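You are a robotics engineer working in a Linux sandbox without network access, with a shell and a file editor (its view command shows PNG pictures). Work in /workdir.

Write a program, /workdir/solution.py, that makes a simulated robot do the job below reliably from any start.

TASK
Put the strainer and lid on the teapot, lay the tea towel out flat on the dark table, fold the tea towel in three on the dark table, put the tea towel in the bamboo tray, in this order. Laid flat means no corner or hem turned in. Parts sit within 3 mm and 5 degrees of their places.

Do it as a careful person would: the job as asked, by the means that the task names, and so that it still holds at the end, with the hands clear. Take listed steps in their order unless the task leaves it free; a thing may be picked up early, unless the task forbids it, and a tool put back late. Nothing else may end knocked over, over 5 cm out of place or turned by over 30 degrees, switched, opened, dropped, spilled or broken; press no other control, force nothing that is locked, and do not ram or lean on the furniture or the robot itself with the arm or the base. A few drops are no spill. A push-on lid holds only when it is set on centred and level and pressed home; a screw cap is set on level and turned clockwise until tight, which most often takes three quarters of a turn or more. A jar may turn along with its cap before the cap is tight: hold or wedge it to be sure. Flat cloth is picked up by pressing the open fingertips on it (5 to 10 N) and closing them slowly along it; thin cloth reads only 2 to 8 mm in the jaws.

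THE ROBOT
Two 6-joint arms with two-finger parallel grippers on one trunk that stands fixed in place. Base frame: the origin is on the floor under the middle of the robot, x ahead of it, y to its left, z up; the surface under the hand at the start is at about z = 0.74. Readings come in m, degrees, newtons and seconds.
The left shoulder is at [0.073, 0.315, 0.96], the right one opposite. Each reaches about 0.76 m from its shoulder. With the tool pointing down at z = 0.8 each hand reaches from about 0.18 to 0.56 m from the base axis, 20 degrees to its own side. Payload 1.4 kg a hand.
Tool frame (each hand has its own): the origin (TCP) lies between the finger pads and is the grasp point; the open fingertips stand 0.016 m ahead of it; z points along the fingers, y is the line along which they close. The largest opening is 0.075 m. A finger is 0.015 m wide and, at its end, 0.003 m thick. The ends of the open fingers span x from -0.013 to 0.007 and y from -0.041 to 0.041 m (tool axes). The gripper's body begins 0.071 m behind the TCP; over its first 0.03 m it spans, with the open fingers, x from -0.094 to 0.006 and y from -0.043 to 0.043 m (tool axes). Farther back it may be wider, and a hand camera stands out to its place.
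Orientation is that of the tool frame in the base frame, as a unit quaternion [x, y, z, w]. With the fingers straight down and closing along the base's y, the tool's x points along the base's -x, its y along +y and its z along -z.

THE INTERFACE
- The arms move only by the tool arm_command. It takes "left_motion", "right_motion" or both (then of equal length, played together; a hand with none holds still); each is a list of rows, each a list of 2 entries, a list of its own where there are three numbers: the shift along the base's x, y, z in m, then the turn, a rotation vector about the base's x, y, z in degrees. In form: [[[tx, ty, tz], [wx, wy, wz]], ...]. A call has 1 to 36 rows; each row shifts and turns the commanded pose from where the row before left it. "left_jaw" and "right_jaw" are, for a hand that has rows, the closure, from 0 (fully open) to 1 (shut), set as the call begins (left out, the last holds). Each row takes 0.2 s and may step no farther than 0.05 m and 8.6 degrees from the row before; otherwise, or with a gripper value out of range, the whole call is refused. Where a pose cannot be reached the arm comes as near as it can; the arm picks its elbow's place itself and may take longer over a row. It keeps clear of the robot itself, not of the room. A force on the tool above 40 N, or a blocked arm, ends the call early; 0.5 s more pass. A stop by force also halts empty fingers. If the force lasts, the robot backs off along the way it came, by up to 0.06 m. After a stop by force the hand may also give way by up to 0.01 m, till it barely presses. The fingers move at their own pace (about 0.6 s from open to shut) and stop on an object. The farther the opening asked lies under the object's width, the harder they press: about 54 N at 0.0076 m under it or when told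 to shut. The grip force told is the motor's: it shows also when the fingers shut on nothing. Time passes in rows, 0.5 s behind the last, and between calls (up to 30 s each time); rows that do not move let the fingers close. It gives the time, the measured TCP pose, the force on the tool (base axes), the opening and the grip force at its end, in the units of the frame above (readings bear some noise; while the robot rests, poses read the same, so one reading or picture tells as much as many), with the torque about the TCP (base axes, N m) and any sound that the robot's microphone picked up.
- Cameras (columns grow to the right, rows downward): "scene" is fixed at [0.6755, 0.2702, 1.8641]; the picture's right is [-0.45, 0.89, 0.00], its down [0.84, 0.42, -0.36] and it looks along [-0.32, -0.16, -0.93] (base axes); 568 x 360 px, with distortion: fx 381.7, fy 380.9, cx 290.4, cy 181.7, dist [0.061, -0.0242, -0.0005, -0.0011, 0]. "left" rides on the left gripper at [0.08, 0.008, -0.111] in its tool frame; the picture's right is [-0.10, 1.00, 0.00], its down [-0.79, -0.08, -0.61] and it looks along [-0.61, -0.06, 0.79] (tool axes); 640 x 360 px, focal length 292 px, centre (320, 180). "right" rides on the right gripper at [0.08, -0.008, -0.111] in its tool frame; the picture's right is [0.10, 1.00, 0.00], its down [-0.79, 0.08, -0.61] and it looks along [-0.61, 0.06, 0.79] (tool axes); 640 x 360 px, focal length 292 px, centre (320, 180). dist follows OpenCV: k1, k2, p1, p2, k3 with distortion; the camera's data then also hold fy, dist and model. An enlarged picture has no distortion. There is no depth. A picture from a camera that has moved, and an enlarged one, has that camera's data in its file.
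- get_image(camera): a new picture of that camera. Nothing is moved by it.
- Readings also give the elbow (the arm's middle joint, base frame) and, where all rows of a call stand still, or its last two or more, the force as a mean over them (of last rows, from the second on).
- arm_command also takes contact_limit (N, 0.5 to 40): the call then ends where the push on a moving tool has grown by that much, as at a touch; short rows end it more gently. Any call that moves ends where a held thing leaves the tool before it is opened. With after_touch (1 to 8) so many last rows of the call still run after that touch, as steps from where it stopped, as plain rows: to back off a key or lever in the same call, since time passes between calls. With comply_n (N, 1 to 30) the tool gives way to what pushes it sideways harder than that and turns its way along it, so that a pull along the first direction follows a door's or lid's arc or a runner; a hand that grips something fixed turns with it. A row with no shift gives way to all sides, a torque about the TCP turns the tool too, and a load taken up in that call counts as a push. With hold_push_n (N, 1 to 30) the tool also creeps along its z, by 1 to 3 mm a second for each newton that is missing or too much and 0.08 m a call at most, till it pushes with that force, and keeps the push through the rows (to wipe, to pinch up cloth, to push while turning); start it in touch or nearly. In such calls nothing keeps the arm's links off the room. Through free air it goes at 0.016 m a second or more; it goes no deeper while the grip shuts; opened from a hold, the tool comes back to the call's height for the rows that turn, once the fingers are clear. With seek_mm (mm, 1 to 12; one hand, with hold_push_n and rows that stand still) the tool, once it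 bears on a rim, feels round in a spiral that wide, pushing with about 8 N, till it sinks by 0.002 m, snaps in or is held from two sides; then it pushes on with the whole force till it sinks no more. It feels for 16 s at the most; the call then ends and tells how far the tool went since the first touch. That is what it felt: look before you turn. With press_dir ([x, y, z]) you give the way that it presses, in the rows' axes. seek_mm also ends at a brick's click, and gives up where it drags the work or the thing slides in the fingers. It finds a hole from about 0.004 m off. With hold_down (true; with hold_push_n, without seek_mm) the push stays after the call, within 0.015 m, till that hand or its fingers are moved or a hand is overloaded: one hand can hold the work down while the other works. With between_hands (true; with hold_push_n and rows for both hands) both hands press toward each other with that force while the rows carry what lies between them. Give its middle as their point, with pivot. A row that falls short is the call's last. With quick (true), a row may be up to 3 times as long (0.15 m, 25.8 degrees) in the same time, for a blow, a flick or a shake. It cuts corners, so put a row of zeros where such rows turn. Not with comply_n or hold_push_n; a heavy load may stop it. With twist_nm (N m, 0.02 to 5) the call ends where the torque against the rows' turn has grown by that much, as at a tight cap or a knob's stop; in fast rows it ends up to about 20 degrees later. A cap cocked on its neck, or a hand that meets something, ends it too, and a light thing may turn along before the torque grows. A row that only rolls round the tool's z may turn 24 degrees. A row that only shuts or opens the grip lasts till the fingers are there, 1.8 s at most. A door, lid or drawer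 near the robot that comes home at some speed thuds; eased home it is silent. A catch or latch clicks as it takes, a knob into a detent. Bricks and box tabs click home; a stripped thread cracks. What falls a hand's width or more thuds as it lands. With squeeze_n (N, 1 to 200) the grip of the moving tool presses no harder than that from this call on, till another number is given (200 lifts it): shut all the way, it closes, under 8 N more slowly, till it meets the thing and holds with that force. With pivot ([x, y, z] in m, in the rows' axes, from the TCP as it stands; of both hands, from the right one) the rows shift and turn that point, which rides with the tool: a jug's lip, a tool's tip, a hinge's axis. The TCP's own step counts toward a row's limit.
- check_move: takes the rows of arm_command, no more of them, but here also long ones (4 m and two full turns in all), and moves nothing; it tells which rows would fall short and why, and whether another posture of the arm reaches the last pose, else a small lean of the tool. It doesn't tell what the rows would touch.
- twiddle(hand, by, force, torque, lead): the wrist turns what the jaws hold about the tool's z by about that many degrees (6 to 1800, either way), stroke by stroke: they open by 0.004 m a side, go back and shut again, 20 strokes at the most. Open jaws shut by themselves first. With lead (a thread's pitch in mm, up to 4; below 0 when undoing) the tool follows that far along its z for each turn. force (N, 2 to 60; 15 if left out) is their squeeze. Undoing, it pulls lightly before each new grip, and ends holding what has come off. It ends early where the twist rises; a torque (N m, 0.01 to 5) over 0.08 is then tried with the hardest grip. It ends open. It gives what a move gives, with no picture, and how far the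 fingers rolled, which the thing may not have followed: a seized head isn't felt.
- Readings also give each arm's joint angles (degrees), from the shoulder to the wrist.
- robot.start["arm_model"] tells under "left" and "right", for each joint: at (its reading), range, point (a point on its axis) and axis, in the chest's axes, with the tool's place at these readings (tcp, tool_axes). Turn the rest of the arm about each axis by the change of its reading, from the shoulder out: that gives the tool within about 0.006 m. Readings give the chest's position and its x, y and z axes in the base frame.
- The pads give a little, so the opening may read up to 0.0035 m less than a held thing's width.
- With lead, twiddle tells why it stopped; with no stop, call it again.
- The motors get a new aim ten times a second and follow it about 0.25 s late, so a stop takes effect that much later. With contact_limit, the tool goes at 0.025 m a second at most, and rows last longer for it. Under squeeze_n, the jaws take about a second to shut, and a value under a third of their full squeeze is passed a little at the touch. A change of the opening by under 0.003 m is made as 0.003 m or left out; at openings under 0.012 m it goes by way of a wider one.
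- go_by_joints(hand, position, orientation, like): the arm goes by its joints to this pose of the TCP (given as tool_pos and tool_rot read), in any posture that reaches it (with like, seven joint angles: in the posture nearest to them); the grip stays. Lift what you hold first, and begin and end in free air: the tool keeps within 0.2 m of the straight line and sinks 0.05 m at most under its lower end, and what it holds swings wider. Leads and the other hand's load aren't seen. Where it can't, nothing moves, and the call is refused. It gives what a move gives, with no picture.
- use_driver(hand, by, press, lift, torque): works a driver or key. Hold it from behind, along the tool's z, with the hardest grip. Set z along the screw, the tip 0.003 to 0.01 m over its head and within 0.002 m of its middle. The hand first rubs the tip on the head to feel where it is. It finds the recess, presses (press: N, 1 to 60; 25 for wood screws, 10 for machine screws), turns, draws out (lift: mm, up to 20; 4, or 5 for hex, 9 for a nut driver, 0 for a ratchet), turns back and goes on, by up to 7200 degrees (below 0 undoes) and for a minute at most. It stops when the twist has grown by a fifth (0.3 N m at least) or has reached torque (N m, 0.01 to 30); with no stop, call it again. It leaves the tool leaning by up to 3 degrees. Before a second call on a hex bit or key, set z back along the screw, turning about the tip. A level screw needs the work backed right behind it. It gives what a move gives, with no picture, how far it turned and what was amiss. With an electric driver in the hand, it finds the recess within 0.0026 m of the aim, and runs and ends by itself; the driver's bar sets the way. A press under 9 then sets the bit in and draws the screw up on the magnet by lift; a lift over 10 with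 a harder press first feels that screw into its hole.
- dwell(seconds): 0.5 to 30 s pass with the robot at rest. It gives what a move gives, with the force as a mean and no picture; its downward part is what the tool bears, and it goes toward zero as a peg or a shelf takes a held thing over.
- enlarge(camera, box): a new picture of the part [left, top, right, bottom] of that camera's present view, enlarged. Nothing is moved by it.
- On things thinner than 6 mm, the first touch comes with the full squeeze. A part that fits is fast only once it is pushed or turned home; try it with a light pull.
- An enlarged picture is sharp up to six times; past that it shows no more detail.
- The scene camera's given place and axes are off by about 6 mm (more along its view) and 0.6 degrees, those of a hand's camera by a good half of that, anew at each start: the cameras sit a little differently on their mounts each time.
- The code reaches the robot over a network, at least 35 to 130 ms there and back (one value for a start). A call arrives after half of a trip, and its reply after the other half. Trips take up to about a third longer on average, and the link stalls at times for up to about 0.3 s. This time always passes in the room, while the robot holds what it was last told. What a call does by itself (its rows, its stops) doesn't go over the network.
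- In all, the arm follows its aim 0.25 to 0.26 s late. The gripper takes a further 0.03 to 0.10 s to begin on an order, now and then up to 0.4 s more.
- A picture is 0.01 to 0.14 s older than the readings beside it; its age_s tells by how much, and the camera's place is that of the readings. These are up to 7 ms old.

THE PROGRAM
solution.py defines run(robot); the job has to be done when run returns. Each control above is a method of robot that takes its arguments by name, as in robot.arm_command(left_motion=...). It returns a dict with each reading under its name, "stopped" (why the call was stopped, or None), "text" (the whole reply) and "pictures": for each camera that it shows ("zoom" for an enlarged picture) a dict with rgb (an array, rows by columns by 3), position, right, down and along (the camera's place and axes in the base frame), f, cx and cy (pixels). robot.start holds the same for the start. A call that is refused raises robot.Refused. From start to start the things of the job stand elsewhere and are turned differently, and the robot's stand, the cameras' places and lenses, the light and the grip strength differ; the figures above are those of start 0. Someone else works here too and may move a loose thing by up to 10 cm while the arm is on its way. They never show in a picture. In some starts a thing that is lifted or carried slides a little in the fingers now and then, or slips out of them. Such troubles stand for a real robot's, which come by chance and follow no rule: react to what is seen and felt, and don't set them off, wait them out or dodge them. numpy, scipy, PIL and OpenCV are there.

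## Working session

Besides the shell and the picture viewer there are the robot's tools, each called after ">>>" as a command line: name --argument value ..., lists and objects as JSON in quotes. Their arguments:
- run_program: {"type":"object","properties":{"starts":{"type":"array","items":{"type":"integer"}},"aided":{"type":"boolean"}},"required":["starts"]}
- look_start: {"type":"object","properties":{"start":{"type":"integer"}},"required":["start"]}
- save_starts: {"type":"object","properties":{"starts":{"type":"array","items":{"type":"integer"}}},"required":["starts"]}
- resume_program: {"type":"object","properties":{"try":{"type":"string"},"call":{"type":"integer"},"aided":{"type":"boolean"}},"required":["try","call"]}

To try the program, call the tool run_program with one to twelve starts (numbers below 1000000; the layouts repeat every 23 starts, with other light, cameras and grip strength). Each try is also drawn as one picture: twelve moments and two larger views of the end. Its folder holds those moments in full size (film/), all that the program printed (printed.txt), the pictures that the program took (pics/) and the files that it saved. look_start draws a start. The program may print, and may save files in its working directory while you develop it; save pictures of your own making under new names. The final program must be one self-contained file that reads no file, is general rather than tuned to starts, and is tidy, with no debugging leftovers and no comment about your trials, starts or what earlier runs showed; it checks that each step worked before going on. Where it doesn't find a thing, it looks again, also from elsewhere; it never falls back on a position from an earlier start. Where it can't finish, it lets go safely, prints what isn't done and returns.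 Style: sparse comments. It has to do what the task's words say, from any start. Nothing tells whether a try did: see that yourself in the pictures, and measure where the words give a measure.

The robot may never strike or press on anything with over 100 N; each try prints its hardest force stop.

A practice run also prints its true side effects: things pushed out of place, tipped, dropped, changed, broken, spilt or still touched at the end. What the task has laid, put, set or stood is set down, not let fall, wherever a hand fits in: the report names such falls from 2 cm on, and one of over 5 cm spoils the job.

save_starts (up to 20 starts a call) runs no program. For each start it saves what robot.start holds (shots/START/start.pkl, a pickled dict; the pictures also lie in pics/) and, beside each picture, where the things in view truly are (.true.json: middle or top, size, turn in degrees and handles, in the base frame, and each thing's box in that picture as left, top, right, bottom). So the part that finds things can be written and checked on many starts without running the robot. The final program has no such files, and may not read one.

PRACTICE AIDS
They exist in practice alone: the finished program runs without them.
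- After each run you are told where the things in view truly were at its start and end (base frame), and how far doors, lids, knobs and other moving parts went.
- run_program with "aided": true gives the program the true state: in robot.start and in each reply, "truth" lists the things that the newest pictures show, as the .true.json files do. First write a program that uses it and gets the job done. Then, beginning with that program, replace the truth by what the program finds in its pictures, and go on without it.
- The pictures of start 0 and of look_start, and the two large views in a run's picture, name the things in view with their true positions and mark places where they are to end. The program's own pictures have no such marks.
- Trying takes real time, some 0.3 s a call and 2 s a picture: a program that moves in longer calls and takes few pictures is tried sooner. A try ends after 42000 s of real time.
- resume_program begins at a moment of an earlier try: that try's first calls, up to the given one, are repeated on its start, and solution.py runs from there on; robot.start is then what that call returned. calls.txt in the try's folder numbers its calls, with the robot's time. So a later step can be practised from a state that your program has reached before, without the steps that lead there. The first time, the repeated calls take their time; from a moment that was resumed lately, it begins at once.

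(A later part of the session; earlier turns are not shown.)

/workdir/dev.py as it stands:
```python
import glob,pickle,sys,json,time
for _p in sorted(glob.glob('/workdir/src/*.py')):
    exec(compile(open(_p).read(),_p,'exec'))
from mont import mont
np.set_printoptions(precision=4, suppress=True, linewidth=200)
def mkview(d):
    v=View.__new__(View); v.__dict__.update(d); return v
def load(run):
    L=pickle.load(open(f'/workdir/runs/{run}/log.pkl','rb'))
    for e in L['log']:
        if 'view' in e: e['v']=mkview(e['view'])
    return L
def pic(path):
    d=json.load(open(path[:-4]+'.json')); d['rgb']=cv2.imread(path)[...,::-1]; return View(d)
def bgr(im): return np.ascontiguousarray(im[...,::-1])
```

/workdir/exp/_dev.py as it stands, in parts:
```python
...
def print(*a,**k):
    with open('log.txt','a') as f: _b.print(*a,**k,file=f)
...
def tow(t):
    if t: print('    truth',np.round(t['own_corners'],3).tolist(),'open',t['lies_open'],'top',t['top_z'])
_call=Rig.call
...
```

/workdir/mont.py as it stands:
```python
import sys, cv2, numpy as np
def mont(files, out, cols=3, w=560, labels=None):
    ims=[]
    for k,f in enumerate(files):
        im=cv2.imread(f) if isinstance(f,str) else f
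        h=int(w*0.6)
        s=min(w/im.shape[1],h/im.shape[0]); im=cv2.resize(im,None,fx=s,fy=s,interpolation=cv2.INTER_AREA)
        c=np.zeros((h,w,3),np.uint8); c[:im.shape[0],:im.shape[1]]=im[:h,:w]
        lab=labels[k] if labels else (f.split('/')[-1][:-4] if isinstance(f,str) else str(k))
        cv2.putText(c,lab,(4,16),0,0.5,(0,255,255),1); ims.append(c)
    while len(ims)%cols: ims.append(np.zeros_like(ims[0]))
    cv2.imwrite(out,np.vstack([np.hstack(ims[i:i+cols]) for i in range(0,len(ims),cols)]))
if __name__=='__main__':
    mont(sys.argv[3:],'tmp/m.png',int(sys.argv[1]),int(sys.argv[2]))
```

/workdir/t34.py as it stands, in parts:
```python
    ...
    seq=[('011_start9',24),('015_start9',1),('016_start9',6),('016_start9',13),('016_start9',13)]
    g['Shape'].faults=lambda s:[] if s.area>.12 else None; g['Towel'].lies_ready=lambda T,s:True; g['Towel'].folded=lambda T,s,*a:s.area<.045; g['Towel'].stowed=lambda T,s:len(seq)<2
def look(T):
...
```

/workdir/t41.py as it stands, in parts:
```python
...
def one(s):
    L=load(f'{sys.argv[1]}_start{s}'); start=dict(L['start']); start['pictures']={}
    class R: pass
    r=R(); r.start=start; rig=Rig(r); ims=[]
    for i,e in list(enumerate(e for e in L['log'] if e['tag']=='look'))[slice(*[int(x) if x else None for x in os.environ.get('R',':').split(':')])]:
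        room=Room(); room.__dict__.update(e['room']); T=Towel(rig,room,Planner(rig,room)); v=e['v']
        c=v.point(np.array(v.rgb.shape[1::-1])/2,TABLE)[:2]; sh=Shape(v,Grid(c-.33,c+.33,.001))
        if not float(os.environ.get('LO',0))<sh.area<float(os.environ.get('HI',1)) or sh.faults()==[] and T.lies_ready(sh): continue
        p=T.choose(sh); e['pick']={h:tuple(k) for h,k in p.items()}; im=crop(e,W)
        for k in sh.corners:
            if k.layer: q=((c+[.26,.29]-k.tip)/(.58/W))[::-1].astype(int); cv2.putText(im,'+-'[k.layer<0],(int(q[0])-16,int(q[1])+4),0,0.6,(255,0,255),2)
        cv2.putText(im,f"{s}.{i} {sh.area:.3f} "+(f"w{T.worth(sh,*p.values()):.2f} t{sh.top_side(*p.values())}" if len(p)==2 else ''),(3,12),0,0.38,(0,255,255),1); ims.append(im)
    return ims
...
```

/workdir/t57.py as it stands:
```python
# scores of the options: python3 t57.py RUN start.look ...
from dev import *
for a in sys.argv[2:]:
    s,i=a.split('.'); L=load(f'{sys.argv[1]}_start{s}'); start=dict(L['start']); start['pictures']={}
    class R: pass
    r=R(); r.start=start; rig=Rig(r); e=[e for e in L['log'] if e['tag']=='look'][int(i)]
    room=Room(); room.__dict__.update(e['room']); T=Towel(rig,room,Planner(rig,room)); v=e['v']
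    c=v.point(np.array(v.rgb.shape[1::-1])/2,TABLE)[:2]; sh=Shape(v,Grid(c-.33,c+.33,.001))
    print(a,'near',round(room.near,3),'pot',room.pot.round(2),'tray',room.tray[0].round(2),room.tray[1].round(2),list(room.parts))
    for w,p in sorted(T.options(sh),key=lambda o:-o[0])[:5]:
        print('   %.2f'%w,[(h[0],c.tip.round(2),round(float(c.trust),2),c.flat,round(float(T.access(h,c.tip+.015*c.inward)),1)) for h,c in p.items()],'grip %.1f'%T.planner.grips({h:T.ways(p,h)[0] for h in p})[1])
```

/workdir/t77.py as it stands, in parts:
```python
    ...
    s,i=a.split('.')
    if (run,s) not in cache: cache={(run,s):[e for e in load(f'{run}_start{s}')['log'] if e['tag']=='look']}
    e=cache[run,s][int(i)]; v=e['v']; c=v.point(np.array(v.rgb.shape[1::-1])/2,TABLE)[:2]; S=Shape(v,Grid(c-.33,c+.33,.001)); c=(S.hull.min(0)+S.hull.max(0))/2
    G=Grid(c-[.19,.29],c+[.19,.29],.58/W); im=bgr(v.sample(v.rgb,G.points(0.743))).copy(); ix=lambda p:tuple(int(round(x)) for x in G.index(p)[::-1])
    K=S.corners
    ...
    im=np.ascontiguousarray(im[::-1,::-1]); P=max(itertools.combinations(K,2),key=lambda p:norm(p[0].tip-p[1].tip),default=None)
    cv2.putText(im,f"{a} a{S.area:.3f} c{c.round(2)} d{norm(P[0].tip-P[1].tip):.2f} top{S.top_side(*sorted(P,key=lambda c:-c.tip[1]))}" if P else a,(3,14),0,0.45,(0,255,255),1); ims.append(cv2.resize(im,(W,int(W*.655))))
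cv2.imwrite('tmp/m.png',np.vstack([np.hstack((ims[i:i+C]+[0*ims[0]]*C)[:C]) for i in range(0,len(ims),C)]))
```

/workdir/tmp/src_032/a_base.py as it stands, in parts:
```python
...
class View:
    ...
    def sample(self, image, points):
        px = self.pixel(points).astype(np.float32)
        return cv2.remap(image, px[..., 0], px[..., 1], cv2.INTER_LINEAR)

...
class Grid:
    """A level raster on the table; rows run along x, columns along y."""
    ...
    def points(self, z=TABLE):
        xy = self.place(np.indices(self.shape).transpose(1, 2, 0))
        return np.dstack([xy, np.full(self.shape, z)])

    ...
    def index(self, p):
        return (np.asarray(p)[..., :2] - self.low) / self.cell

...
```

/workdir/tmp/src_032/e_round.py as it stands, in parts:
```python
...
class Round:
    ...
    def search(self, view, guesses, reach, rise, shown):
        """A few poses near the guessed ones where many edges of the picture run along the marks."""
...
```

```bash
cd /workdir; grep -n -A14 "def jaws" src/c_rig.py; grep -n -A28 "def send" src/c_rig.py; cat > t90.py <<'E'
import glob,re,collections
out=[]
for f in sorted(glob.glob('runs/02[12]_*/moves.txt')+glob.glob('runs/03*/moves.txt')):
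    seq={'l':[],'r':[]}
    for l in open(f):
        c=int(l.split()[0]); t=int(re.search(r't=(\d+)',l)[1])
        for m in re.finditer(r'\| ([lr]) tip=\[([^\]]*)\].*?F=\[([^\]]*)\] w=([-\d.]+)/([-\d.]+)',l):
            seq[m[1]].append((c,t,float(m[2].split()[2]),float(m[4]),float(m[5]),('(%s'%m[1] in l and 'left the tool' in l),float(m[3].split()[2])))
    for h,s in seq.items():
        for k in range(1,len(s)-1):
            if s[k][2]<.756 and s[k-1][3]>25 and s[k][3]<12 and s[k][3]>.7:
                j=k+1
                while j<len(s) and s[j][3]<14: j+=1
                part=s[k:j]
                if len(part)<2: continue
                out.append((s[k][4],f[5:17],h,s[k][0],s[k][6],any(p[5] for p in part),max(p[2] for p in part),' '.join('%.1f/%.0f'%p[3:5] for p in part[:9])))
strong=[o for o in out if o[0]>=30 and o[6]>.77]; print('strong',len(strong),'slips',sum(o[5] for o in strong))
for o in sorted(o for o in out if o[0]<30): print(*o)
E
python3 t90.py
```

```text
165:    def jaws(self, closure, rows=1, **options):
166-        return self.send({h: [(np.zeros(3), np.zeros(3))] * rows for h in closure}, closure, **options)
167-
168-    def polar(self, hand, angle, radius, z, lean=0.0):
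169-        """A pose by its bearing (outward is positive) and distance from the arm's foot."""
170-        yaw = angle if hand == "left" else -angle
171-        return at(self.arms[hand].base + radius * heading(yaw), z), tool(yaw, lean)
172-
173-    def rise(self, way=0):
174-        """Takes both hands aside, above anything on the table, to one of several places."""
175-        self.move({h: [self.polar(h, *self.ASIDE[way % 3], 0.98)] for h in HANDS})
176-
177-    def calibrate(self):
178-        """Finds each hand camera's place from its fingertips, and each hand's from the table's grain."""
179-        for x in (0.35, 0.6):
126:    def send(self, rows, jaws=None, **options):
127-        """Plays rows of any number; returns why they were stopped, if they were."""
128-        self.slipped -= set(jaws or ())
129-        for first in range(0, len(next(iter(rows.values()))), 36):
130-            args = {h + "_motion": [[np.round(t, 5).tolist(), np.round(w, 3).tolist()]
131-                                    for t, w in r[first:first + 36]] for h, r in rows.items()}
132-            args.update({h + "_jaw": float(j) for h, j in (jaws or {}).items()})
133-            reply = self.call("arm_command", **args, **options)
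134-            stopped = reply["stopped"] or ("fell short" if "out of reach" in reply["text"] else None)
135-            if stopped:
136-                self.slipped |= {h for h in HANDS if f"({h} hand): the held thing left" in stopped}
137-                self.settle(rows)
138-                return stopped
139-            for h, r in rows.items():
140-                for t, w in r[first:first + 36]:
141-                    self.aim[h] = self.aim[h][0] + t, turn(w) @ self.aim[h][1]
142-        return None
143-
144-    def move(self, paths, step=0.048, swing=8.4, ease=1, jaws=None, **options):
145-        """Takes each hand through its poses (position, rotation), the hands in step, gaining and losing speed over ease rows."""
146-        keys = {h: [self.aim[h]] + [self.as_read(h, *pose) for pose in path] for h, path in paths.items()}
147-        places = {h: np.array([pos for pos, _ in k]) for h, k in keys.items()}
148-        turns = {h: Rotation.from_matrix([rot for _, rot in k]) for h, k in keys.items()}
149-        legs = np.max([np.maximum(norm(np.diff(places[h], axis=0)) / step,
150-                                  np.degrees((turns[h][1:] * turns[h][:-1].inv()).magnitude()) / swing) for h in keys], 0)
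151-        clock = np.r_[0, np.cumsum(legs + 1e-6)]
152-        pace = np.cumsum(np.convolve(np.ones(int(np.ceil(clock[-1]))), np.ones(ease)))
153-        ticks = np.r_[0, pace / pace[-1] * clock[-1]]
154-        rows = {}
strong 610 slips 3
0.0 032_start334 l 263 19.0 False 0.757 7.7/0 1.0/32
2.0 022_start301 l 156 9.0 True 0.742 1.2/2 0.7/0
2.0 022_start303 l 225 9.0 True 1.184 1.4/2 1.0/0 1.0/0 1.0/0 1.0/0 1.0/0 1.0/0 1.0/0 1.0/0
2.0 031_start326 l 268 9.0 False 0.745 1.7/2 0.0/44
2.0 032_start365 l 139 10.0 True 0.75 1.5/2 0.0/44
3.0 021_start284 l 170 8.0 True 0.97 1.7/3 0.0/44 0.0/45
3.0 022_start312 l 141 8.0 True 1.185 1.7/3 0.9/0 0.9/0 0.9/0 0.9/0 0.9/0 0.9/0 0.9/0 0.9/0
3.0 031_start335 r 150 9.0 False 0.742 1.8/3 1.0/0
4.0 022_start319 r 127 8.0 True 0.746 1.0/4 0.5/0
5.0 031_start322 r 294 9.0 True 0.834 1.9/5 0.7/0
6.0 021_start276 l 148 10.0 False 1.232 7.6/6 4.0/50 4.0/50 4.0/50
6.0 021_start276 r 191 8.0 False 1.177 3.6/6 2.5/54 2.5/54 2.5/54 2.5/54 2.5/54 2.2/54 2.2/54
6.0 021_start291 l 136 7.0 False 1.163 7.0/6 2.0/47 2.0/47 2.0/47 2.0/47 2.0/47 2.0/47 2.0/47
6.0 021_start297 l 157 11.0 False 1.173 6.5/6 2.1/49 2.1/49 2.1/49 2.1/50 2.1/49
6.0 022_start309 l 185 10.0 False 1.173 4.8/6 0.0/51 0.0/51 0.0/50 0.0/50
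6.0 022_start312 l 87 8.0 False 1.228 7.0/6 3.2/54 3.2/53 3.2/52
6.0 022_start312 l 205 9.0 False 1.176 3.8/6 1.7/55 1.7/55 1.7/55 1.7/55 1.7/55 1.7/55 1.7/55
6.0 022_start313 l 90 8.0 False 1.177 3.2/6 3.2/6 3.2/6 3.2/6 3.6/8 3.2/7 3.2/6 2.4/55
6.0 031_start322 r 200 7.0 False 1.188 3.0/6 3.0/6 3.0/6 3.0/6 3.0/6 3.0/6 3.0/5 3.0/6
6.0 031_start326 l 111 7.0 False 1.189 3.2/6 1.8/57 1.8/57 1.8/57 1.8/56 1.8/57 1.8/57 1.8/57 1.8/58
6.0 031_start330 l 141 9.0 False 1.197 6.5/6 2.0/58 2.4/58 2.4/58 2.4/58 2.0/59 2.0/58
6.0 031_start335 l 82 9.0 False 1.234 8.0/6 3.8/47 3.8/47 3.5/44
6.0 031_start335 l 171 13.0 True 0.87 2.4/6 0.0/42
6.0 031_start335 r 154 8.0 False 1.185 3.5/6 1.8/55 1.8/55 1.8/55 1.8/55 1.8/55 1.8/55
6.0 031_start343 r 248 10.0 False 1.18 2.8/6 2.7/6 2.9/7 3.2/8 2.8/7 2.8/6 2.8/6
6.0 032_start325 l 183 9.0 False 1.183 4.6/6 1.8/52 1.8/52 1.8/52 1.8/52 1.8/52 1.8/53
6.0 032_start337 l 252 12.0 False 1.179 3.2/6 1.9/51 1.9/51 1.9/51 1.9/51 1.9/51 1.9/51
6.0 032_start362 l 278 10.0 False 1.176 3.5/6 1.8/54 1.8/55 1.8/55 1.8/55 1.8/55 1.8/55 1.8/56
6.0 032_start366 r 66 9.0 False 1.232 7.5/6 2.5/46 2.5/47 2.5/47
7.0 021_start296 r 264 9.0 False 1.171 2.8/7 2.8/6 2.8/7 2.8/7 2.8/6 2.8/7
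7.0 022_start306 r 235 16.0 False 1.049 7.2/7 4.2/57 4.0/57 4.0/57 4.0/57
7.0 022_start313 r 189 10.0 False 1.177 2.8/7 2.8/7 2.8/7 2.8/7 2.8/6 2.8/7
7.0 031_start322 l 277 13.0 False 1.178 2.2/7 1.5/54 1.5/54 1.5/54 1.5/54 1.5/54 1.5/54
7.0 031_start328 r 86 8.0 False 1.233 2.7/7 2.5/6 2.5/7 2.5/7
7.0 031_start328 r 120 9.0 False 1.173 7.9/7 1.8/41 1.8/41 1.8/41 1.8/40 1.8/40 1.8/41
7.0 032_start323 r 98 10.0 False 1.176 6.9/7 3.2/60 3.2/59 3.2/60 3.2/60 3.2/60 3.2/60 3.2/59
7.0 032_start326 r 99 14.0 False 1.175 4.6/7 2.0/57 2.0/57 2.0/57 2.0/57 2.0/56
7.0 032_start334 r 99 9.0 True 0.792 1.9/7 0.8/0
7.0 032_start351 r 262 11.0 False 1.235 3.2/7 1.9/57 1.9/57 1.9/57
7.0 032_start362 r 301 8.0 False 1.183 2.3/7 2.3/7 2.3/7 2.3/7 2.3/7 2.3/6
8.0 022_start299 l 155 16.0 False 1.155 4.5/8 1.9/54 1.9/54 1.9/54 1.9/54 1.9/54 1.9/54 1.9/54 1.9/54
8.0 022_start299 l 194 9.0 False 1.186 2.6/8 2.6/8 2.6/8 2.6/8 2.6/8 2.6/8 2.6/8
8.0 022_start307 l 216 10.0 False 1.175 7.6/8 3.2/50 3.2/51 3.2/51 3.0/51 3.0/50
8.0 022_start307 r 216 10.0 False 1.163 7.6/8 2.0/46 2.0/46 2.0/46 2.0/46 2.0/45
8.0 022_start318 l 127 12.0 True 1.178 2.6/8 1.8/4 2.0/4 2.2/7 1.0/0 1.0/0 1.0/0
8.0 022_start318 l 228 12.0 False 0.982 2.8/8 2.2/5 2.2/5
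8.0 031_start334 l 142 11.0 False 1.232 2.2/8 1.9/6 1.9/6 1.9/6
8.0 031_start337 l 199 10.0 False 1.178 3.8/8 3.8/7 3.8/8 4.1/8 3.8/8 3.8/7 3.8/7
8.0 032_start325 l 217 11.0 False 1.177 2.8/8 2.8/7 2.8/7 2.8/7 2.8/7 2.8/6 2.8/7
8.0 032_start351 r 74 7.0 False 1.231 2.9/8 2.5/7 2.5/6 2.5/6
8.0 032_start362 r 161 10.0 False 1.18 3.9/8 1.8/55 1.8/55 1.8/55 1.6/55 1.6/55
8.0 032_start362 r 261 16.0 False 1.18 3.9/8 2.3/55 2.3/55 2.3/55 2.3/55 2.3/55 2.1/55
9.0 021_start287 l 179 9.0 False 1.228 2.7/9 2.7/9 2.7/9 2.7/8
9.0 022_start303 r 189 12.0 False 1.179 2.9/9 1.4/57 1.4/57 1.4/56 1.4/57 1.4/57 1.4/56
9.0 031_start326 r 251 15.0 False 1.18 3.0/9 1.6/57 1.6/57 1.6/57 1.6/57 1.6/57 1.6/57
9.0 031_start339 r 167 10.0 False 1.179 8.0/9 1.8/48 1.8/48 1.8/47 1.8/48 1.8/48 1.4/47 1.4/47
9.0 031_start339 r 207 10.0 False 1.181 2.4/9 2.1/8 2.1/8 2.1/8 2.1/8 2.1/7 2.1/8
9.0 032_start322 l 142 12.0 False 0.984 2.2/9 1.9/7 1.9/7
9.0 032_start326 l 233 17.0 False 1.176 4.2/9 2.0/57 2.0/57 2.0/56 2.0/57 2.0/56 2.0/57 1.8/57 1.8/57
9.0 032_start356 r 124 6.0 False 1.188 2.2/9 2.0/8 2.0/8 2.2/9 2.6/12 2.2/10 2.2/10 2.2/8
10.0 021_start280 r 89 10.0 False 1.228 4.8/10 2.4/58 2.4/57 2.3/57
10.0 021_start280 r 125 11.0 False 1.182 2.8/10 2.8/10 2.8/10 2.8/11 2.8/10 2.8/10 2.8/10
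10.0 021_start291 l 107 13.0 False 1.169 2.0/10 2.0/9 2.0/8 2.0/8 2.0/8 2.0/8 2.0/8 2.0/8 2.0/8
10.0 021_start297 l 109 9.0 True 0.972 1.9/10 0.0/0 0.0/0
10.0 022_start299 r 219 15.0 False 0.981 3.5/10 3.2/8 3.2/8
10.0 022_start313 l 141 5.0 False 1.18 3.0/10 3.0/10 3.0/10 3.0/9 2.8/9 2.8/10
10.0 031_start323 r 250 13.0 False 1.179 2.1/10 2.1/10 2.1/10 2.1/10 2.1/10 2.1/10 2.1/10 2.1/10
10.0 031_start326 l 289 10.0 False 1.18 2.9/10 2.6/9 2.7/9 2.6/9 2.6/9 2.3/7 2.2/6
10.0 031_start343 r 227 8.0 False 1.173 2.8/10 2.8/10 2.8/9 2.8/10 2.7/10 2.7/9
10.0 032_start362 r 178 10.0 False 1.183 2.5/10 2.3/9 2.3/9 2.3/9 2.3/9 2.3/9 2.3/9
11.0 022_start306 r 174 9.0 False 1.189 2.8/11 2.6/9 2.6/9 2.4/9 2.2/7 2.2/8 2.2/7
11.0 022_start313 l 75 8.0 False 1.229 4.2/11 2.2/55 2.2/55 2.2/55
11.0 031_start339 r 125 24.0 False 1.179 3.2/11 2.4/8 2.4/8 2.8/8 2.8/7 2.8/8 2.8/8 2.8/7 2.4/7
11.0 032_start325 r 217 14.0 False 1.182 3.8/11 3.2/7 3.2/7 2.8/6 2.8/6 2.8/6 2.8/6
11.0 032_start365 r 110 10.0 True 1.177 3.1/11 1.9/4 1.9/5 0.0/44
11.0 032_start365 r 164 7.0 False 1.185 3.1/11 2.5/8 2.5/8 3.1/12 2.8/9 2.8/9 2.5/9
11.0 032_start366 r 256 1.0 False 1.059 4.5/11 4.5/11 4.5/11 4.5/12 4.5/12
12.0 022_start313 l 189 9.0 False 1.173 4.8/12 3.6/6 3.6/6 3.6/6 3.6/6 3.6/6
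12.0 032_start334 l 149 14.0 True 1.18 5.4/12 4.5/6 4.5/6 0.0/43
13.0 022_start306 r 199 14.0 False 0.98 2.6/13 2.0/9 1.8/10
13.0 022_start318 r 228 12.0 False 0.981 2.4/13 2.4/12 2.4/12
13.0 022_start320 r 228 11.0 False 1.231 3.2/13 3.2/13 3.2/12 3.2/12
13.0 031_start325 l 276 8.0 False 0.985 1.8/13 1.8/12 1.8/12
13.0 031_start335 r 97 10.0 False 1.179 3.2/13 2.8/12 2.8/11 2.8/11 3.2/12 2.8/11 2.8/12 2.8/11
13.0 032_start356 l 145 12.0 False 0.975 2.6/13 2.6/13 2.6/13
14.0 021_start291 l 223 2.0 False 1.173 2.7/14 2.7/13 2.7/13 2.7/14 2.7/13 2.7/13
14.0 022_start303 r 152 12.0 False 1.182 2.6/14 2.4/14 2.4/13 2.4/14 2.4/13 2.4/14 2.4/14
14.0 031_start328 r 195 11.0 False 0.982 2.0/14 1.6/12 1.6/13
14.0 031_start334 r 125 10.0 False 1.178 3.5/14 3.4/13 3.4/14 3.4/14 3.4/13 3.4/13 3.4/13
14.0 031_start337 l 123 10.0 False 1.182 2.4/14 1.9/11 1.9/11 1.9/11 1.9/11 1.6/11 1.6/10
14.0 031_start343 l 141 8.0 False 1.182 2.0/14 2.0/14 2.0/14 2.0/14 2.0/14 2.0/13 2.0/14 2.0/14
14.0 032_start322 r 78 12.0 False 1.233 2.6/14 2.6/14 2.6/14 2.2/13
14.0 032_start325 r 200 9.0 False 1.183 2.1/14 1.8/13 2.1/14 2.4/14 2.1/13 2.1/14 1.8/13
14.0 032_start337 l 271 11.0 True 1.173 2.4/14 1.9/11 1.9/12 0.0/0
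15.0 021_start287 l 242 8.0 False 1.174 3.9/15 3.0/9 3.0/10 3.0/10 3.0/9 3.0/10
15.0 021_start291 r 158 9.0 False 1.18 2.3/15 2.3/14 2.3/15 2.3/15 2.3/15 2.3/14
15.0 021_start295 l 258 11.0 False 1.182 2.1/15 2.1/14 2.1/15 2.1/15 2.1/14 2.1/14 2.1/15 2.1/15 2.1/14
15.0 022_start318 r 127 8.0 False 1.177 2.2/15 2.2/15 2.2/14 2.2/15 2.2/15 2.2/14 2.2/14
15.0 031_start323 r 186 14.0 False 1.175 2.7/15 2.1/11 2.1/10 2.1/11 2.1/11 2.1/11 2.1/10 2.1/10 2.1/10
15.0 032_start334 l 343 11.0 False 1.176 2.7/15 2.4/13 2.4/14 2.4/13 2.4/13 2.2/13 2.1/11
15.0 032_start362 l 140 6.0 False 1.231 2.1/15 1.8/14 1.8/14 1.8/14 1.8/14 2.1/14
15.0 032_start365 r 278 9.0 False 1.175 2.8/15 2.8/14 2.8/14 2.8/14 2.8/15 2.8/15 2.8/15
16.0 021_start276 l 131 12.0 False 1.178 3.2/16 3.2/15 3.2/16 3.2/15 3.2/16 3.2/15 3.2/15
16.0 021_start288 l 183 11.0 False 1.177 1.5/16 1.5/16 1.5/15 1.5/15 1.5/15 1.5/15 1.5/15
16.0 021_start291 l 179 14.0 False 1.182 2.3/16 2.0/15 2.0/15 2.0/15 2.0/15 2.0/15 2.0/15
16.0 022_start320 r 105 13.0 False 1.256 2.2/16 2.0/14 2.0/14 2.0/14 2.0/14 2.0/14 2.0/14
16.0 031_start335 r 116 9.0 False 1.179 2.8/16 2.4/16 2.4/16 2.4/16 2.4/15 2.4/15
16.0 031_start343 l 103 10.0 False 1.179 3.1/16 2.9/15 2.9/15 2.9/15 2.9/15 2.9/15 2.9/15 2.9/14
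16.0 032_start323 l 98 9.0 False 1.178 4.2/16 4.0/14 4.0/14 4.0/15 4.0/15 4.0/15 3.8/14 3.8/14
16.0 032_start351 r 348 10.0 False 1.19 1.9/16 1.9/15 1.9/16 2.1/17 2.1/16 1.9/16 1.9/15
16.0 032_start365 l 312 11.0 False 1.184 2.5/16 2.5/16 2.5/16 2.5/16 2.5/16 2.5/16 2.5/16 2.5/15
16.0 032_start365 r 347 14.0 False 1.176 1.9/16 1.9/16 1.9/16 1.9/16 1.9/15 1.9/16 1.9/16
17.0 021_start279 l 125 8.0 False 1.18 3.0/17 2.7/16 2.7/17 3.0/17 3.0/17 3.0/16 3.0/17 2.7/17
17.0 021_start288 l 134 10.0 False 1.178 1.7/17 1.7/18 1.7/17 1.7/18 1.7/17 1.7/17 1.7/17
17.0 022_start318 l 95 10.0 False 1.236 2.8/17 2.8/18 2.8/17 2.8/18
17.0 031_start323 r 233 12.0 False 1.177 2.5/17 2.5/18 2.5/18 2.5/18 2.3/17 2.3/16
17.0 031_start337 l 161 10.0 False 1.182 2.4/17 2.2/16 2.4/16 2.7/18 2.4/16 2.4/16 2.4/16
17.0 031_start337 r 123 15.0 False 1.176 2.4/17 1.9/15 2.2/16 2.2/16 2.2/17 2.2/16 2.2/16
17.0 032_start365 r 246 10.0 False 1.238 2.8/17 2.2/15 2.2/14 1.9/13
18.0 021_start291 l 162 8.0 False 1.174 2.3/18 2.3/17 2.3/17 2.3/17 2.3/17 2.3/17
18.0 021_start291 r 87 9.0 False 1.176 2.7/18 2.7/18 2.7/18 2.7/17 2.7/17 2.7/18 2.7/17
18.0 022_start301 r 156 7.0 False 1.203 2.6/18 2.6/19 2.6/19 2.6/18 2.6/19 2.6/18 2.5/18
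18.0 022_start307 r 134 12.0 False 1.263 1.6/18 1.6/18 1.6/18 1.6/18 1.6/18 1.6/18 1.4/18
18.0 022_start307 r 152 8.0 False 1.173 2.0/18 1.8/17 1.8/18 1.8/18 1.8/18 1.8/18 1.8/18 1.8/18 1.8/18
18.0 022_start311 l 100 10.0 False 1.229 2.9/18 2.9/17 2.9/17 2.6/18
18.0 022_start319 r 89 13.0 False 1.165 4.6/18 3.9/14 3.9/15 3.9/14 3.9/14 3.9/14
18.0 031_start326 r 135 9.0 False 1.178 1.7/18 1.7/18 1.7/17 1.7/18 1.7/18 1.7/18
18.0 032_start326 r 257 14.0 False 1.176 2.0/18 2.0/17 2.0/16 2.0/16 2.0/16 2.0/16
19.0 021_start280 l 163 13.0 False 1.171 2.6/19 2.6/19 2.6/19 2.6/18 2.6/19 2.6/19 2.6/18 2.6/18
19.0 022_start307 l 233 10.0 False 1.177 3.6/19 3.6/17 3.6/17 3.6/18 2.8/13 2.8/13
19.0 031_start323 r 289 15.0 False 0.979 1.9/19 1.9/20 1.9/19
19.0 031_start325 l 203 12.0 False 1.18 2.4/19 2.4/18 2.4/19 2.4/18 2.4/19 2.4/19 2.4/19
19.0 031_start325 r 259 11.0 False 1.174 1.8/19 1.8/18 1.8/18 1.8/18 1.8/18 1.8/18 1.8/19
19.0 031_start334 l 110 11.0 False 1.234 4.5/19 4.3/19 4.3/19 4.2/18
19.0 031_start335 r 202 12.0 False 1.18 2.1/19 2.1/20 2.1/19 2.1/19 2.1/19 2.1/19 1.8/18
19.0 032_start362 l 297 10.0 False 1.175 2.3/19 2.3/20 2.3/19 2.3/19 2.3/19 2.3/18
19.0 032_start362 r 120 9.0 False 1.183 2.3/19 2.3/18 2.3/19 2.3/18 2.3/19 2.3/18 2.3/18
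20.0 022_start306 r 119 12.0 False 1.261 2.2/20 1.6/16 1.6/16 1.6/16 1.6/16 1.6/15 1.6/16
20.0 031_start325 l 242 9.0 False 1.178 2.1/20 2.1/20 2.1/20 2.1/20 2.1/20 2.1/20
20.0 031_start339 r 108 8.0 False 1.186 2.1/20 1.8/19 1.8/20 2.1/19 1.8/19 1.8/19 1.8/19
20.0 032_start325 r 162 9.0 False 1.178 1.8/20 1.8/19 1.8/20 1.8/20 1.8/19 1.8/19 1.8/19
20.0 032_start326 r 274 12.0 False 1.177 2.6/20 2.5/19 2.6/19 2.6/19 2.5/19 2.5/19 2.5/19
21.0 021_start276 l 116 11.0 False 1.234 6.8/21 1.8/54 1.8/53 1.8/54
21.0 021_start284 l 89 10.0 False 1.177 2.0/21 2.0/22 2.0/22 2.0/21 2.0/22 2.0/21 2.0/21 2.0/21 2.0/22
21.0 021_start295 l 237 10.0 False 1.177 2.9/21 2.7/20 2.7/21 2.7/21 2.7/20 2.9/21
21.0 031_start330 r 218 11.0 False 1.233 2.7/21 2.4/21 2.4/21 2.4/20
21.0 031_start337 r 237 15.0 False 1.176 2.4/21 2.2/20 2.2/19 2.2/19 2.2/20 2.2/20 2.2/19
21.0 031_start342 r 125 10.0 False 1.232 2.5/21 2.5/21 2.5/21 2.5/21 2.5/20
21.0 032_start325 r 289 15.0 False 1.198 2.8/21 2.8/21 2.8/20 2.8/21 2.8/20 2.8/20 2.8/20
21.0 032_start326 r 151 10.0 False 1.181 2.0/21 1.8/21 1.8/21 2.0/21 1.8/21 1.8/20 1.8/22
22.0 021_start295 r 193 18.0 False 1.181 3.4/22 2.7/18 2.7/18 2.7/18 2.7/18 2.7/18 2.5/18 2.5/18
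22.0 022_start301 r 85 8.0 False 1.232 2.6/22 2.6/22 2.5/21 2.2/19
22.0 022_start306 r 156 12.0 False 1.178 2.2/22 2.2/22 2.2/22 2.2/22 2.2/22 2.2/22 2.2/22
22.0 022_start309 l 226 16.0 False 1.203 2.2/22 1.7/18 1.7/18 1.7/19 1.7/18 1.7/19
22.0 031_start326 l 186 10.0 False 1.178 2.7/22 2.6/22 2.6/22 2.6/22 2.6/22 2.5/22 2.5/23
22.0 031_start334 r 231 11.0 False 1.174 3.8/22 3.7/21 3.7/21 3.7/21 3.7/21 3.5/20
22.0 031_start337 l 89 9.0 False 1.174 2.7/22 2.4/22 2.4/23 2.4/23 2.4/23 2.4/23
22.0 031_start343 r 74 9.0 False 1.229 2.8/22 2.8/22 2.8/21 2.8/21
22.0 032_start325 r 179 16.0 False 1.177 3.2/22 3.2/21 3.2/22 3.2/21 3.2/22 3.2/21 2.8/20
22.0 032_start326 l 216 12.0 False 1.179 2.3/22 2.3/22 2.3/22 2.3/21 2.3/22 2.3/22 2.3/22
22.0 032_start351 r 188 7.0 False 1.183 1.9/22 1.7/22 1.9/22 1.9/23 1.7/22 1.7/21 1.7/21
22.0 032_start365 l 295 9.0 False 1.181 2.8/22 2.5/20 2.5/20 2.5/20 2.5/20 2.5/21 2.5/20
22.0 032_start365 r 225 9.0 False 1.176 1.9/22 1.9/21 1.9/20 1.9/21 1.9/21 1.9/21 1.9/21
23.0 021_start295 l 149 11.0 False 1.178 2.7/23 2.5/23 2.5/23 2.5/23 2.5/23 2.5/22 2.5/22
23.0 022_start307 l 152 13.0 False 1.177 2.0/23 2.0/22 2.0/23 2.0/23 2.0/23 2.0/23 2.0/23 2.2/23 2.2/23
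23.0 022_start318 r 242 11.0 False 0.743 6.4/23 5.0/50
23.0 031_start337 r 199 14.0 False 1.18 3.0/23 2.7/22 2.7/22 2.7/22 2.7/22 2.7/21 2.7/21
23.0 032_start334 r 189 10.0 False 1.18 2.2/23 2.2/22 2.2/22 2.2/22 2.2/22 2.2/22 2.2/22
23.0 032_start362 r 244 8.0 False 1.183 2.3/23 2.3/23 2.3/22 2.3/23 2.3/23 2.3/23 2.3/22
24.0 021_start288 r 223 13.0 False 1.178 2.5/24 2.3/23 2.3/23 2.5/24 2.3/24 2.3/23 2.3/23 2.3/24
24.0 022_start301 l 100 9.0 False 1.176 2.5/24 2.5/24 2.5/24 2.5/23 2.5/24 2.5/24 2.5/24 2.5/24 2.5/24
24.0 031_start325 r 169 11.0 False 1.174 2.4/24 2.4/23 2.4/23 2.4/24 2.4/24 2.4/23
24.0 032_start362 r 278 9.0 False 1.18 2.1/24 1.8/23 1.8/23 1.8/23 1.8/23 1.8/23 1.8/23 1.8/23
24.0 032_start366 r 196 7.0 False 1.178 2.5/24 2.5/23 2.5/23 2.5/23 2.5/23 2.5/23 2.5/23
25.0 022_start307 l 100 10.0 False 1.175 2.4/25 2.4/24 2.4/24 2.4/25 2.4/24 2.4/24
25.0 022_start309 r 255 10.0 False 1.232 3.1/25 3.1/25 3.1/25 2.8/24
25.0 031_start334 r 157 10.0 False 1.178 2.6/25 2.6/24 2.6/26 2.6/24 2.6/24 2.6/25
25.0 031_start335 r 171 11.0 False 0.871 2.4/25 2.4/24 2.4/24
26.0 022_start307 r 195 8.0 False 1.176 3.2/26 3.0/25 3.0/25 3.0/26 3.0/25 2.8/24
26.0 031_start342 r 94 8.0 False 1.227 2.5/26 2.5/26 2.5/26 2.5/26
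26.0 032_start356 r 103 11.0 False 1.176 3.1/26 2.9/25 2.9/24 2.9/24 2.9/24 2.9/25
27.0 031_start326 r 289 12.0 False 1.179 1.8/27 1.6/24 1.4/25 1.4/24 1.4/25 1.3/24 1.3/23
27.0 031_start330 r 75 9.0 False 1.227 3.1/27 3.1/26 3.1/27 3.1/27
28.0 022_start311 r 176 7.0 False 1.185 2.3/28 2.3/28 2.3/28 2.3/27 2.3/28 2.3/27 2.3/28
28.0 031_start334 r 248 12.0 False 1.185 2.2/28 2.2/28 2.2/28 2.2/28 2.2/28 2.2/28 2.1/28
28.0 031_start335 r 185 9.0 False 1.188 2.4/28 2.4/28 2.4/28 2.4/28 2.4/28 2.4/28 2.4/28
28.0 032_start323 r 240 8.0 False 1.182 2.1/28 2.1/28 2.1/29 2.1/29 2.1/28 2.1/29 2.1/28
28.0 032_start366 r 160 10.0 False 1.178 2.5/28 2.5/28 2.5/28 2.5/28 2.5/28 2.2/28 2.2/27
29.0 022_start303 l 90 11.0 False 1.177 2.2/29 1.9/28 1.9/28 1.9/28 2.1/28 1.9/28
29.0 031_start330 l 257 9.0 False 1.232 1.7/29 1.7/29 1.7/29 1.7/29
29.0 031_start337 r 74 10.0 False 1.229 1.9/29 1.9/28 1.9/28 1.9/28
```

```bash
cd /workdir; sed -i 's/sh.faults()==\[\]/sh.flat()/' t41.py; sed -i "s/g\['Shape'\].faults=lambda s:\[\] if s.area>.12 else None/g['Shape'].flat=lambda s:s.area>.12/" t34.py; sed -i 's/G=Grid(c-\[.19,.29\],c+\[.19,.29\],.58\/W)/G=Grid(c-[.24,.29],c+[.24,.29],.58\/W)/; s/int(W\*.655)/int(W*.828)/' t77.py; W=360 python3 t77.py 032 323.6 362.3 365.5 365.8 323.11 323.14 326.8 334.11 362.11 365.12 366.6 323.13 351.15 337.6 362.6; python3 t57.py 032 323.6 362.3 365.5 365.8 323.11 323.14 326.8 334.11 362.11 365.12 366.6 | grep -v "^   0.0[0-4]" | sed 's/array//g; s/np.True_/T/g; s/True/T/g; s/False/F/g' | awk '/^[0-9]/{n=0} {if(n++<4) print}' | cut -c1-140
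```

```text
323.6 near 0.234 pot [0.63 0.13] tray [ 0.45 -0.46] [1. 0.] []
   0.39 [('l', ([ 0.76, -0.02]), 0.8, F, 16.5), ('r', ([ 0.33, -0.23]), 0.96, T, 0.0)] grip 207.5
   0.39 [('l', ([ 0.75, -0.01]), 0.8, F, 15.6), ('r', ([ 0.33, -0.23]), 0.96, T, 0.0)] grip 193.5
   0.10 [('l', ([ 0.74, -0.25]), 1.0, T, 33.1), ('r', ([ 0.33, -0.23]), 0.96, T, 0.0)] grip 581.2
362.3 near 0.28 pot [0.54 0.22] tray [ 0.5  -0.46] [ 1. -0.] []
   3.00 [('l', ([0.77, 0.04]), 1.0, T, 14.9), ('r', ([ 0.75, -0.2 ]), 0.8, T, 8.3)] grip 213.3
   0.64 [('l', ([0.77, 0.04]), 1.0, T, 14.9), ('r', ([ 0.72, -0.21]), 0.8, F, 6.9)] grip 189.5
   0.30 [('l', ([0.36, 0.06]), 0.97, T, 0.0), ('r', ([ 0.75, -0.2 ]), 0.8, T, 8.3)] grip 51.2
365.5 near 0.178 pot [0.38 0.02] tray [ 0.4  -0.52] [ 1. -0.] []
   1.60 [('l', ([ 0.33, -0.12]), 1.0, T, 0.1), ('r', ([ 0.4, -0.4]), 0.8, T, 0.9)] grip 17.0
   0.50 [('l', ([ 0.73, -0.03]), 1.0, T, 15.0), ('r', ([ 0.78, -0.31]), 0.8, F, 13.1)] grip 877.9
   0.41 [('l', ([ 0.73, -0.03]), 1.0, T, 15.0), ('r', ([ 0.4, -0.4]), 0.8, T, 0.9)] grip 162.3
365.8 near 0.178 pot [0.38 0.02] tray [ 0.4  -0.52] [ 1. -0.] []
   0.50 [('l', ([ 0.73, -0.04]), 0.8, F, 15.7), ('r', ([ 0.77, -0.3 ]), 1.0, T, 9.5)] grip 328.0
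   0.37 [('l', ([ 0.73, -0.04]), 0.8, F, 15.7), ('r', ([ 0.36, -0.36]), 0.91, T, 0.0)] grip 164.6
   0.31 [('l', ([ 0.33, -0.12]), 0.8, F, 0.2), ('r', ([ 0.77, -0.3 ]), 1.0, T, 9.5)] grip 162.3
323.11 near 0.234 pot [0.63 0.13] tray [ 0.44 -0.46] [1.   0.02] []
   1.33 [('l', ([0.27, 0.08]), 0.62, F, 0.0), ('r', ([ 0.27, -0.2 ]), 1.0, T, 0.0)] grip 0.1
   0.09 [('l', ([0.31, 0.11]), 0.13, F, 0.0), ('r', ([ 0.27, -0.2 ]), 1.0, T, 0.0)] grip 0.1
   0.07 [('l', ([0.45, 0.11]), 0.1, F, 0.0), ('r', ([ 0.51, -0.17]), 1.0, T, 0.1)] grip 0.3
323.14 near 0.234 pot [0.63 0.13] tray [ 0.44 -0.46] [1.   0.02] []
   1.34 [('l', ([0.28, 0.08]), 0.63, F, 0.0), ('r', ([ 0.27, -0.2 ]), 1.0, T, 0.0)] grip 0.1
   0.12 [('l', ([0.45, 0.11]), 0.2, F, 0.1), ('r', ([ 0.51, -0.18]), 1.0, T, 0.1)] grip 0.3
   0.07 [('l', ([0.31, 0.1 ]), 0.1, F, 0.0), ('r', ([ 0.27, -0.2 ]), 1.0, T, 0.0)] grip 0.1
326.8 near 0.18 pot [0.61 0.15] tray [ 0.4  -0.36] [1. 0.] []
   0.19 [('l', ([0.27, 0.21]), 0.41, F, 0.0), ('r', ([ 0.49, -0.02]), 1.0, T, 0.1)] grip 0.2
   0.16 [('l', ([0.27, 0.21]), 0.41, F, 0.0), ('r', ([ 0.27, -0.08]), 0.48, F, 0.0)] grip 0.1
   0.12 [('l', ([0.27, 0.21]), 0.41, F, 0.0), ('r', ([ 0.37, -0.07]), 0.65, F, 0.0)] grip 0.2
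334.11 near 0.302 pot [0.5  0.41] tray [ 0.52 -0.31] [ 1. -0.] []
   0.18 [('l', ([0.31, 0.14]), 0.1, F, 0.0), ('r', ([ 0.33, -0.12]), 0.85, T, 0.0)] grip 0.4
   0.14 [('l', ([0.55, 0.11]), 0.67, F, 0.1), ('r', ([ 0.33, -0.12]), 0.85, T, 0.0)] grip 0.1
   0.07 [('l', ([ 0.33, -0.12]), 0.85, T, 0.1)] grip 0.1
362.11 near 0.278 pot [0.54 0.22] tray [ 0.5  -0.45] [ 1. -0.] []
   0.80 [('l', ([0.29, 0.04]), 1.0, T, 0.0), ('r', ([0.54, 0.01]), 1.0, T, 0.6)] grip 4.7
   0.80 [('l', ([0.54, 0.01]), 1.0, T, 0.7), ('r', ([0.29, 0.04]), 1.0, T, 0.0)] grip 34.7
   0.80 [('l', ([0.54, 0.01]), 1.0, T, 0.7), ('r', ([ 0.48, -0.26]), 1.0, T, 0.0)] grip 3.1
365.12 near 0.178 pot [0.38 0.02] tray [ 0.4  -0.52] [ 1. -0.] []
   3.00 [('l', ([ 0.49, -0.04]), 1.0, T, 2.5), ('r', ([ 0.54, -0.33]), 1.0, T, 0.1)] grip 3.8
   1.02 [('l', ([ 0.26, -0.11]), 0.51, F, 0.1), ('r', ([ 0.3 , -0.38]), 0.93, T, 0.1)] grip 1.0
   0.09 [('l', ([ 0.49, -0.04]), 1.0, T, 2.5), ('r', ([ 0.3 , -0.38]), 0.93, T, 0.1)] grip 4.6
366.6 near 0.282 pot [0.46 0.1 ] tray [ 0.49 -0.45] [ 1. -0.] []
   3.00 [('l', ([ 0.53, -0.05]), 1.0, T, 1.5), ('r', ([ 0.52, -0.34]), 1.0, T, 1.5)] grip 38.0
   0.32 [('l', ([ 0.3 , -0.04]), 0.77, T, 0.0), ('r', ([ 0.28, -0.31]), 0.19, F, 0.2)] grip 1.9
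   0.08 [('l', ([ 0.3 , -0.04]), 0.77, T, 0.0), ('r', ([ 0.52, -0.34]), 1.0, T, 1.5)] grip 36.2
```

View /workdir/tmp/m.png

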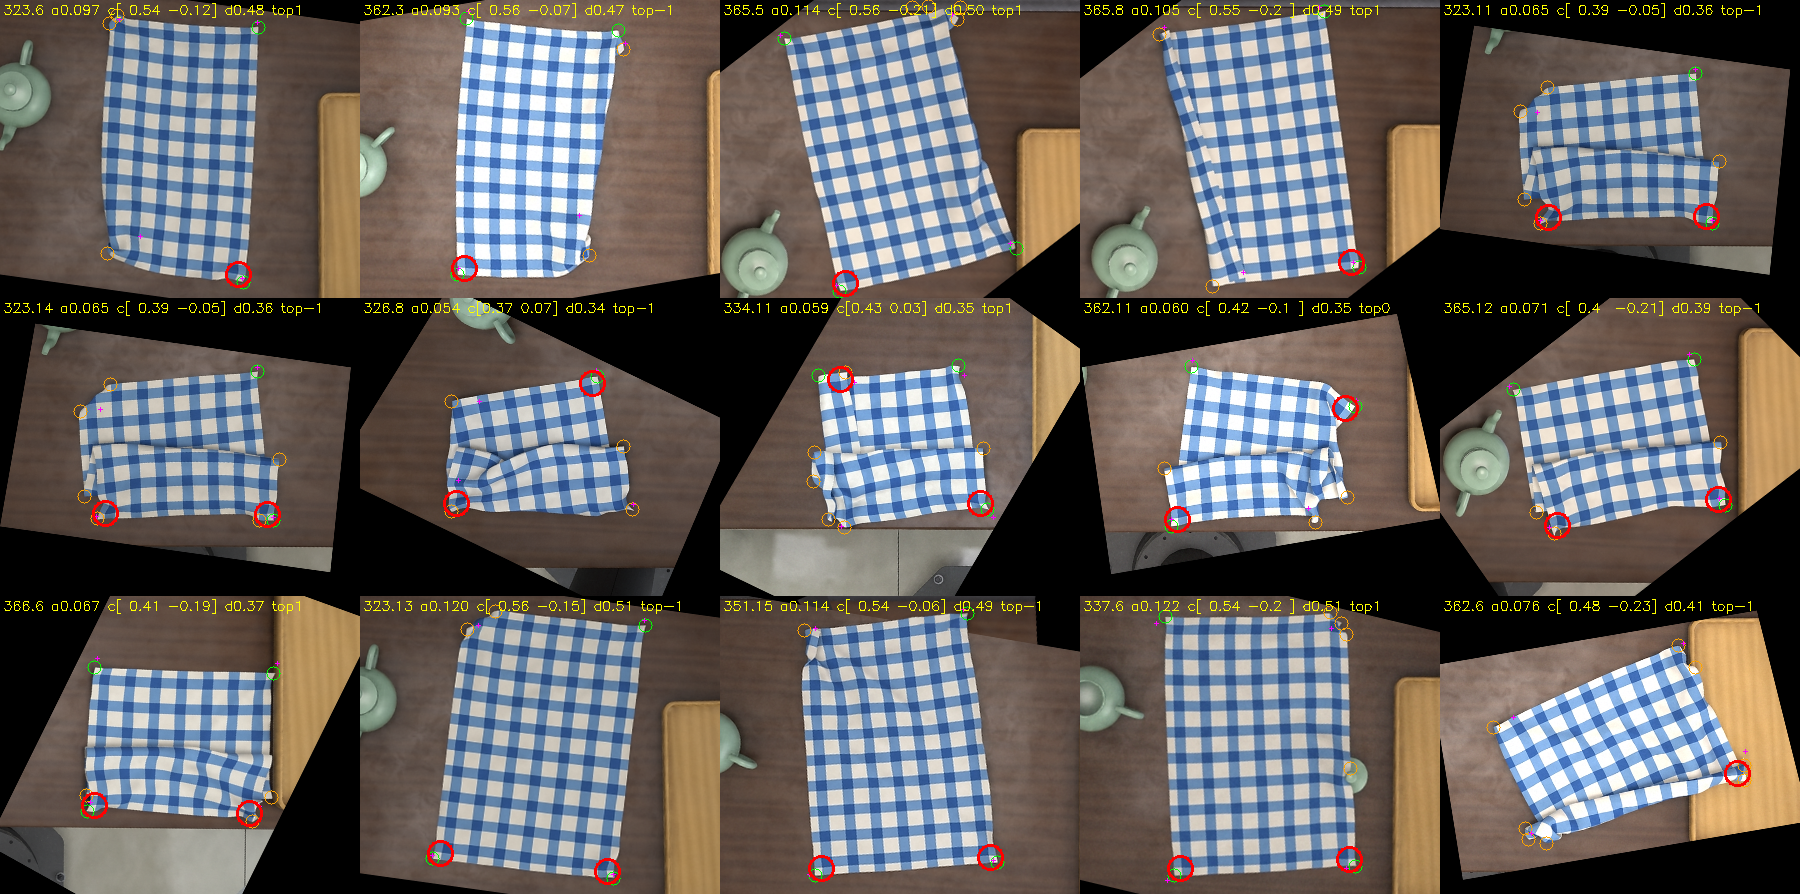

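```bash
cd /workdir; cat > t91.py <<'E'
# one true corner through the looks: python3 t91.py RUN start.corner.first.last ...
from dev import *
run=sys.argv[1]; rows=[]; W=150; N=12
for w in sys.argv[2:]:
    s,k,a,b=map(int,w.split('.')); ims=[]
    for i,e in list(enumerate([e for e in load(f'{run}_start{s}')['log'] if e['tag']=='look']))[a:b+1]:
        v=e['v']; t=e['truth']; c=np.array(t['own_corners'][k]); p=c[:2]
        off=np.array([-.008,-.008]) if 0 else 0
        G=Grid(p-.06,p+.06,.12/W); im=bgr(v.sample(v.rgb,G.points(0.743))).copy(); ix=lambda p:tuple(int(round(x)) for x in G.index(p)[::-1])
        cv2.drawMarker(im,ix(p),(255,0,255),cv2.MARKER_CROSS,6)
        for h,q in e.get('pick',{}).items(): cv2.circle(im,ix(q[0]+q[1]*0.015),10,(0,0,255),1)
        im=cv2.resize(np.ascontiguousarray(im[::-1,::-1]),(W,W))
        cv2.putText(im,f"{s}.{i} c{k} z{(c[2]-.74)*1000:.0f}",(2,12),0,0.42,(0,255,255),1); cv2.putText(im,e.get('did','')[-20:],(2,W-5),0,0.42,(0,255,255),1); ims.append(im)
    rows.append(np.hstack((ims+[0*ims[0]]*N)[:N]))
cv2.imwrite('tmp/m.png',np.vstack(rows))
E
python3 t91.py 032 323.1.5.15 326.3.1.12 334.3.1.12 337.1.0.10 351.0.8.16 325.3.0.11
```

```text
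(no output)
```

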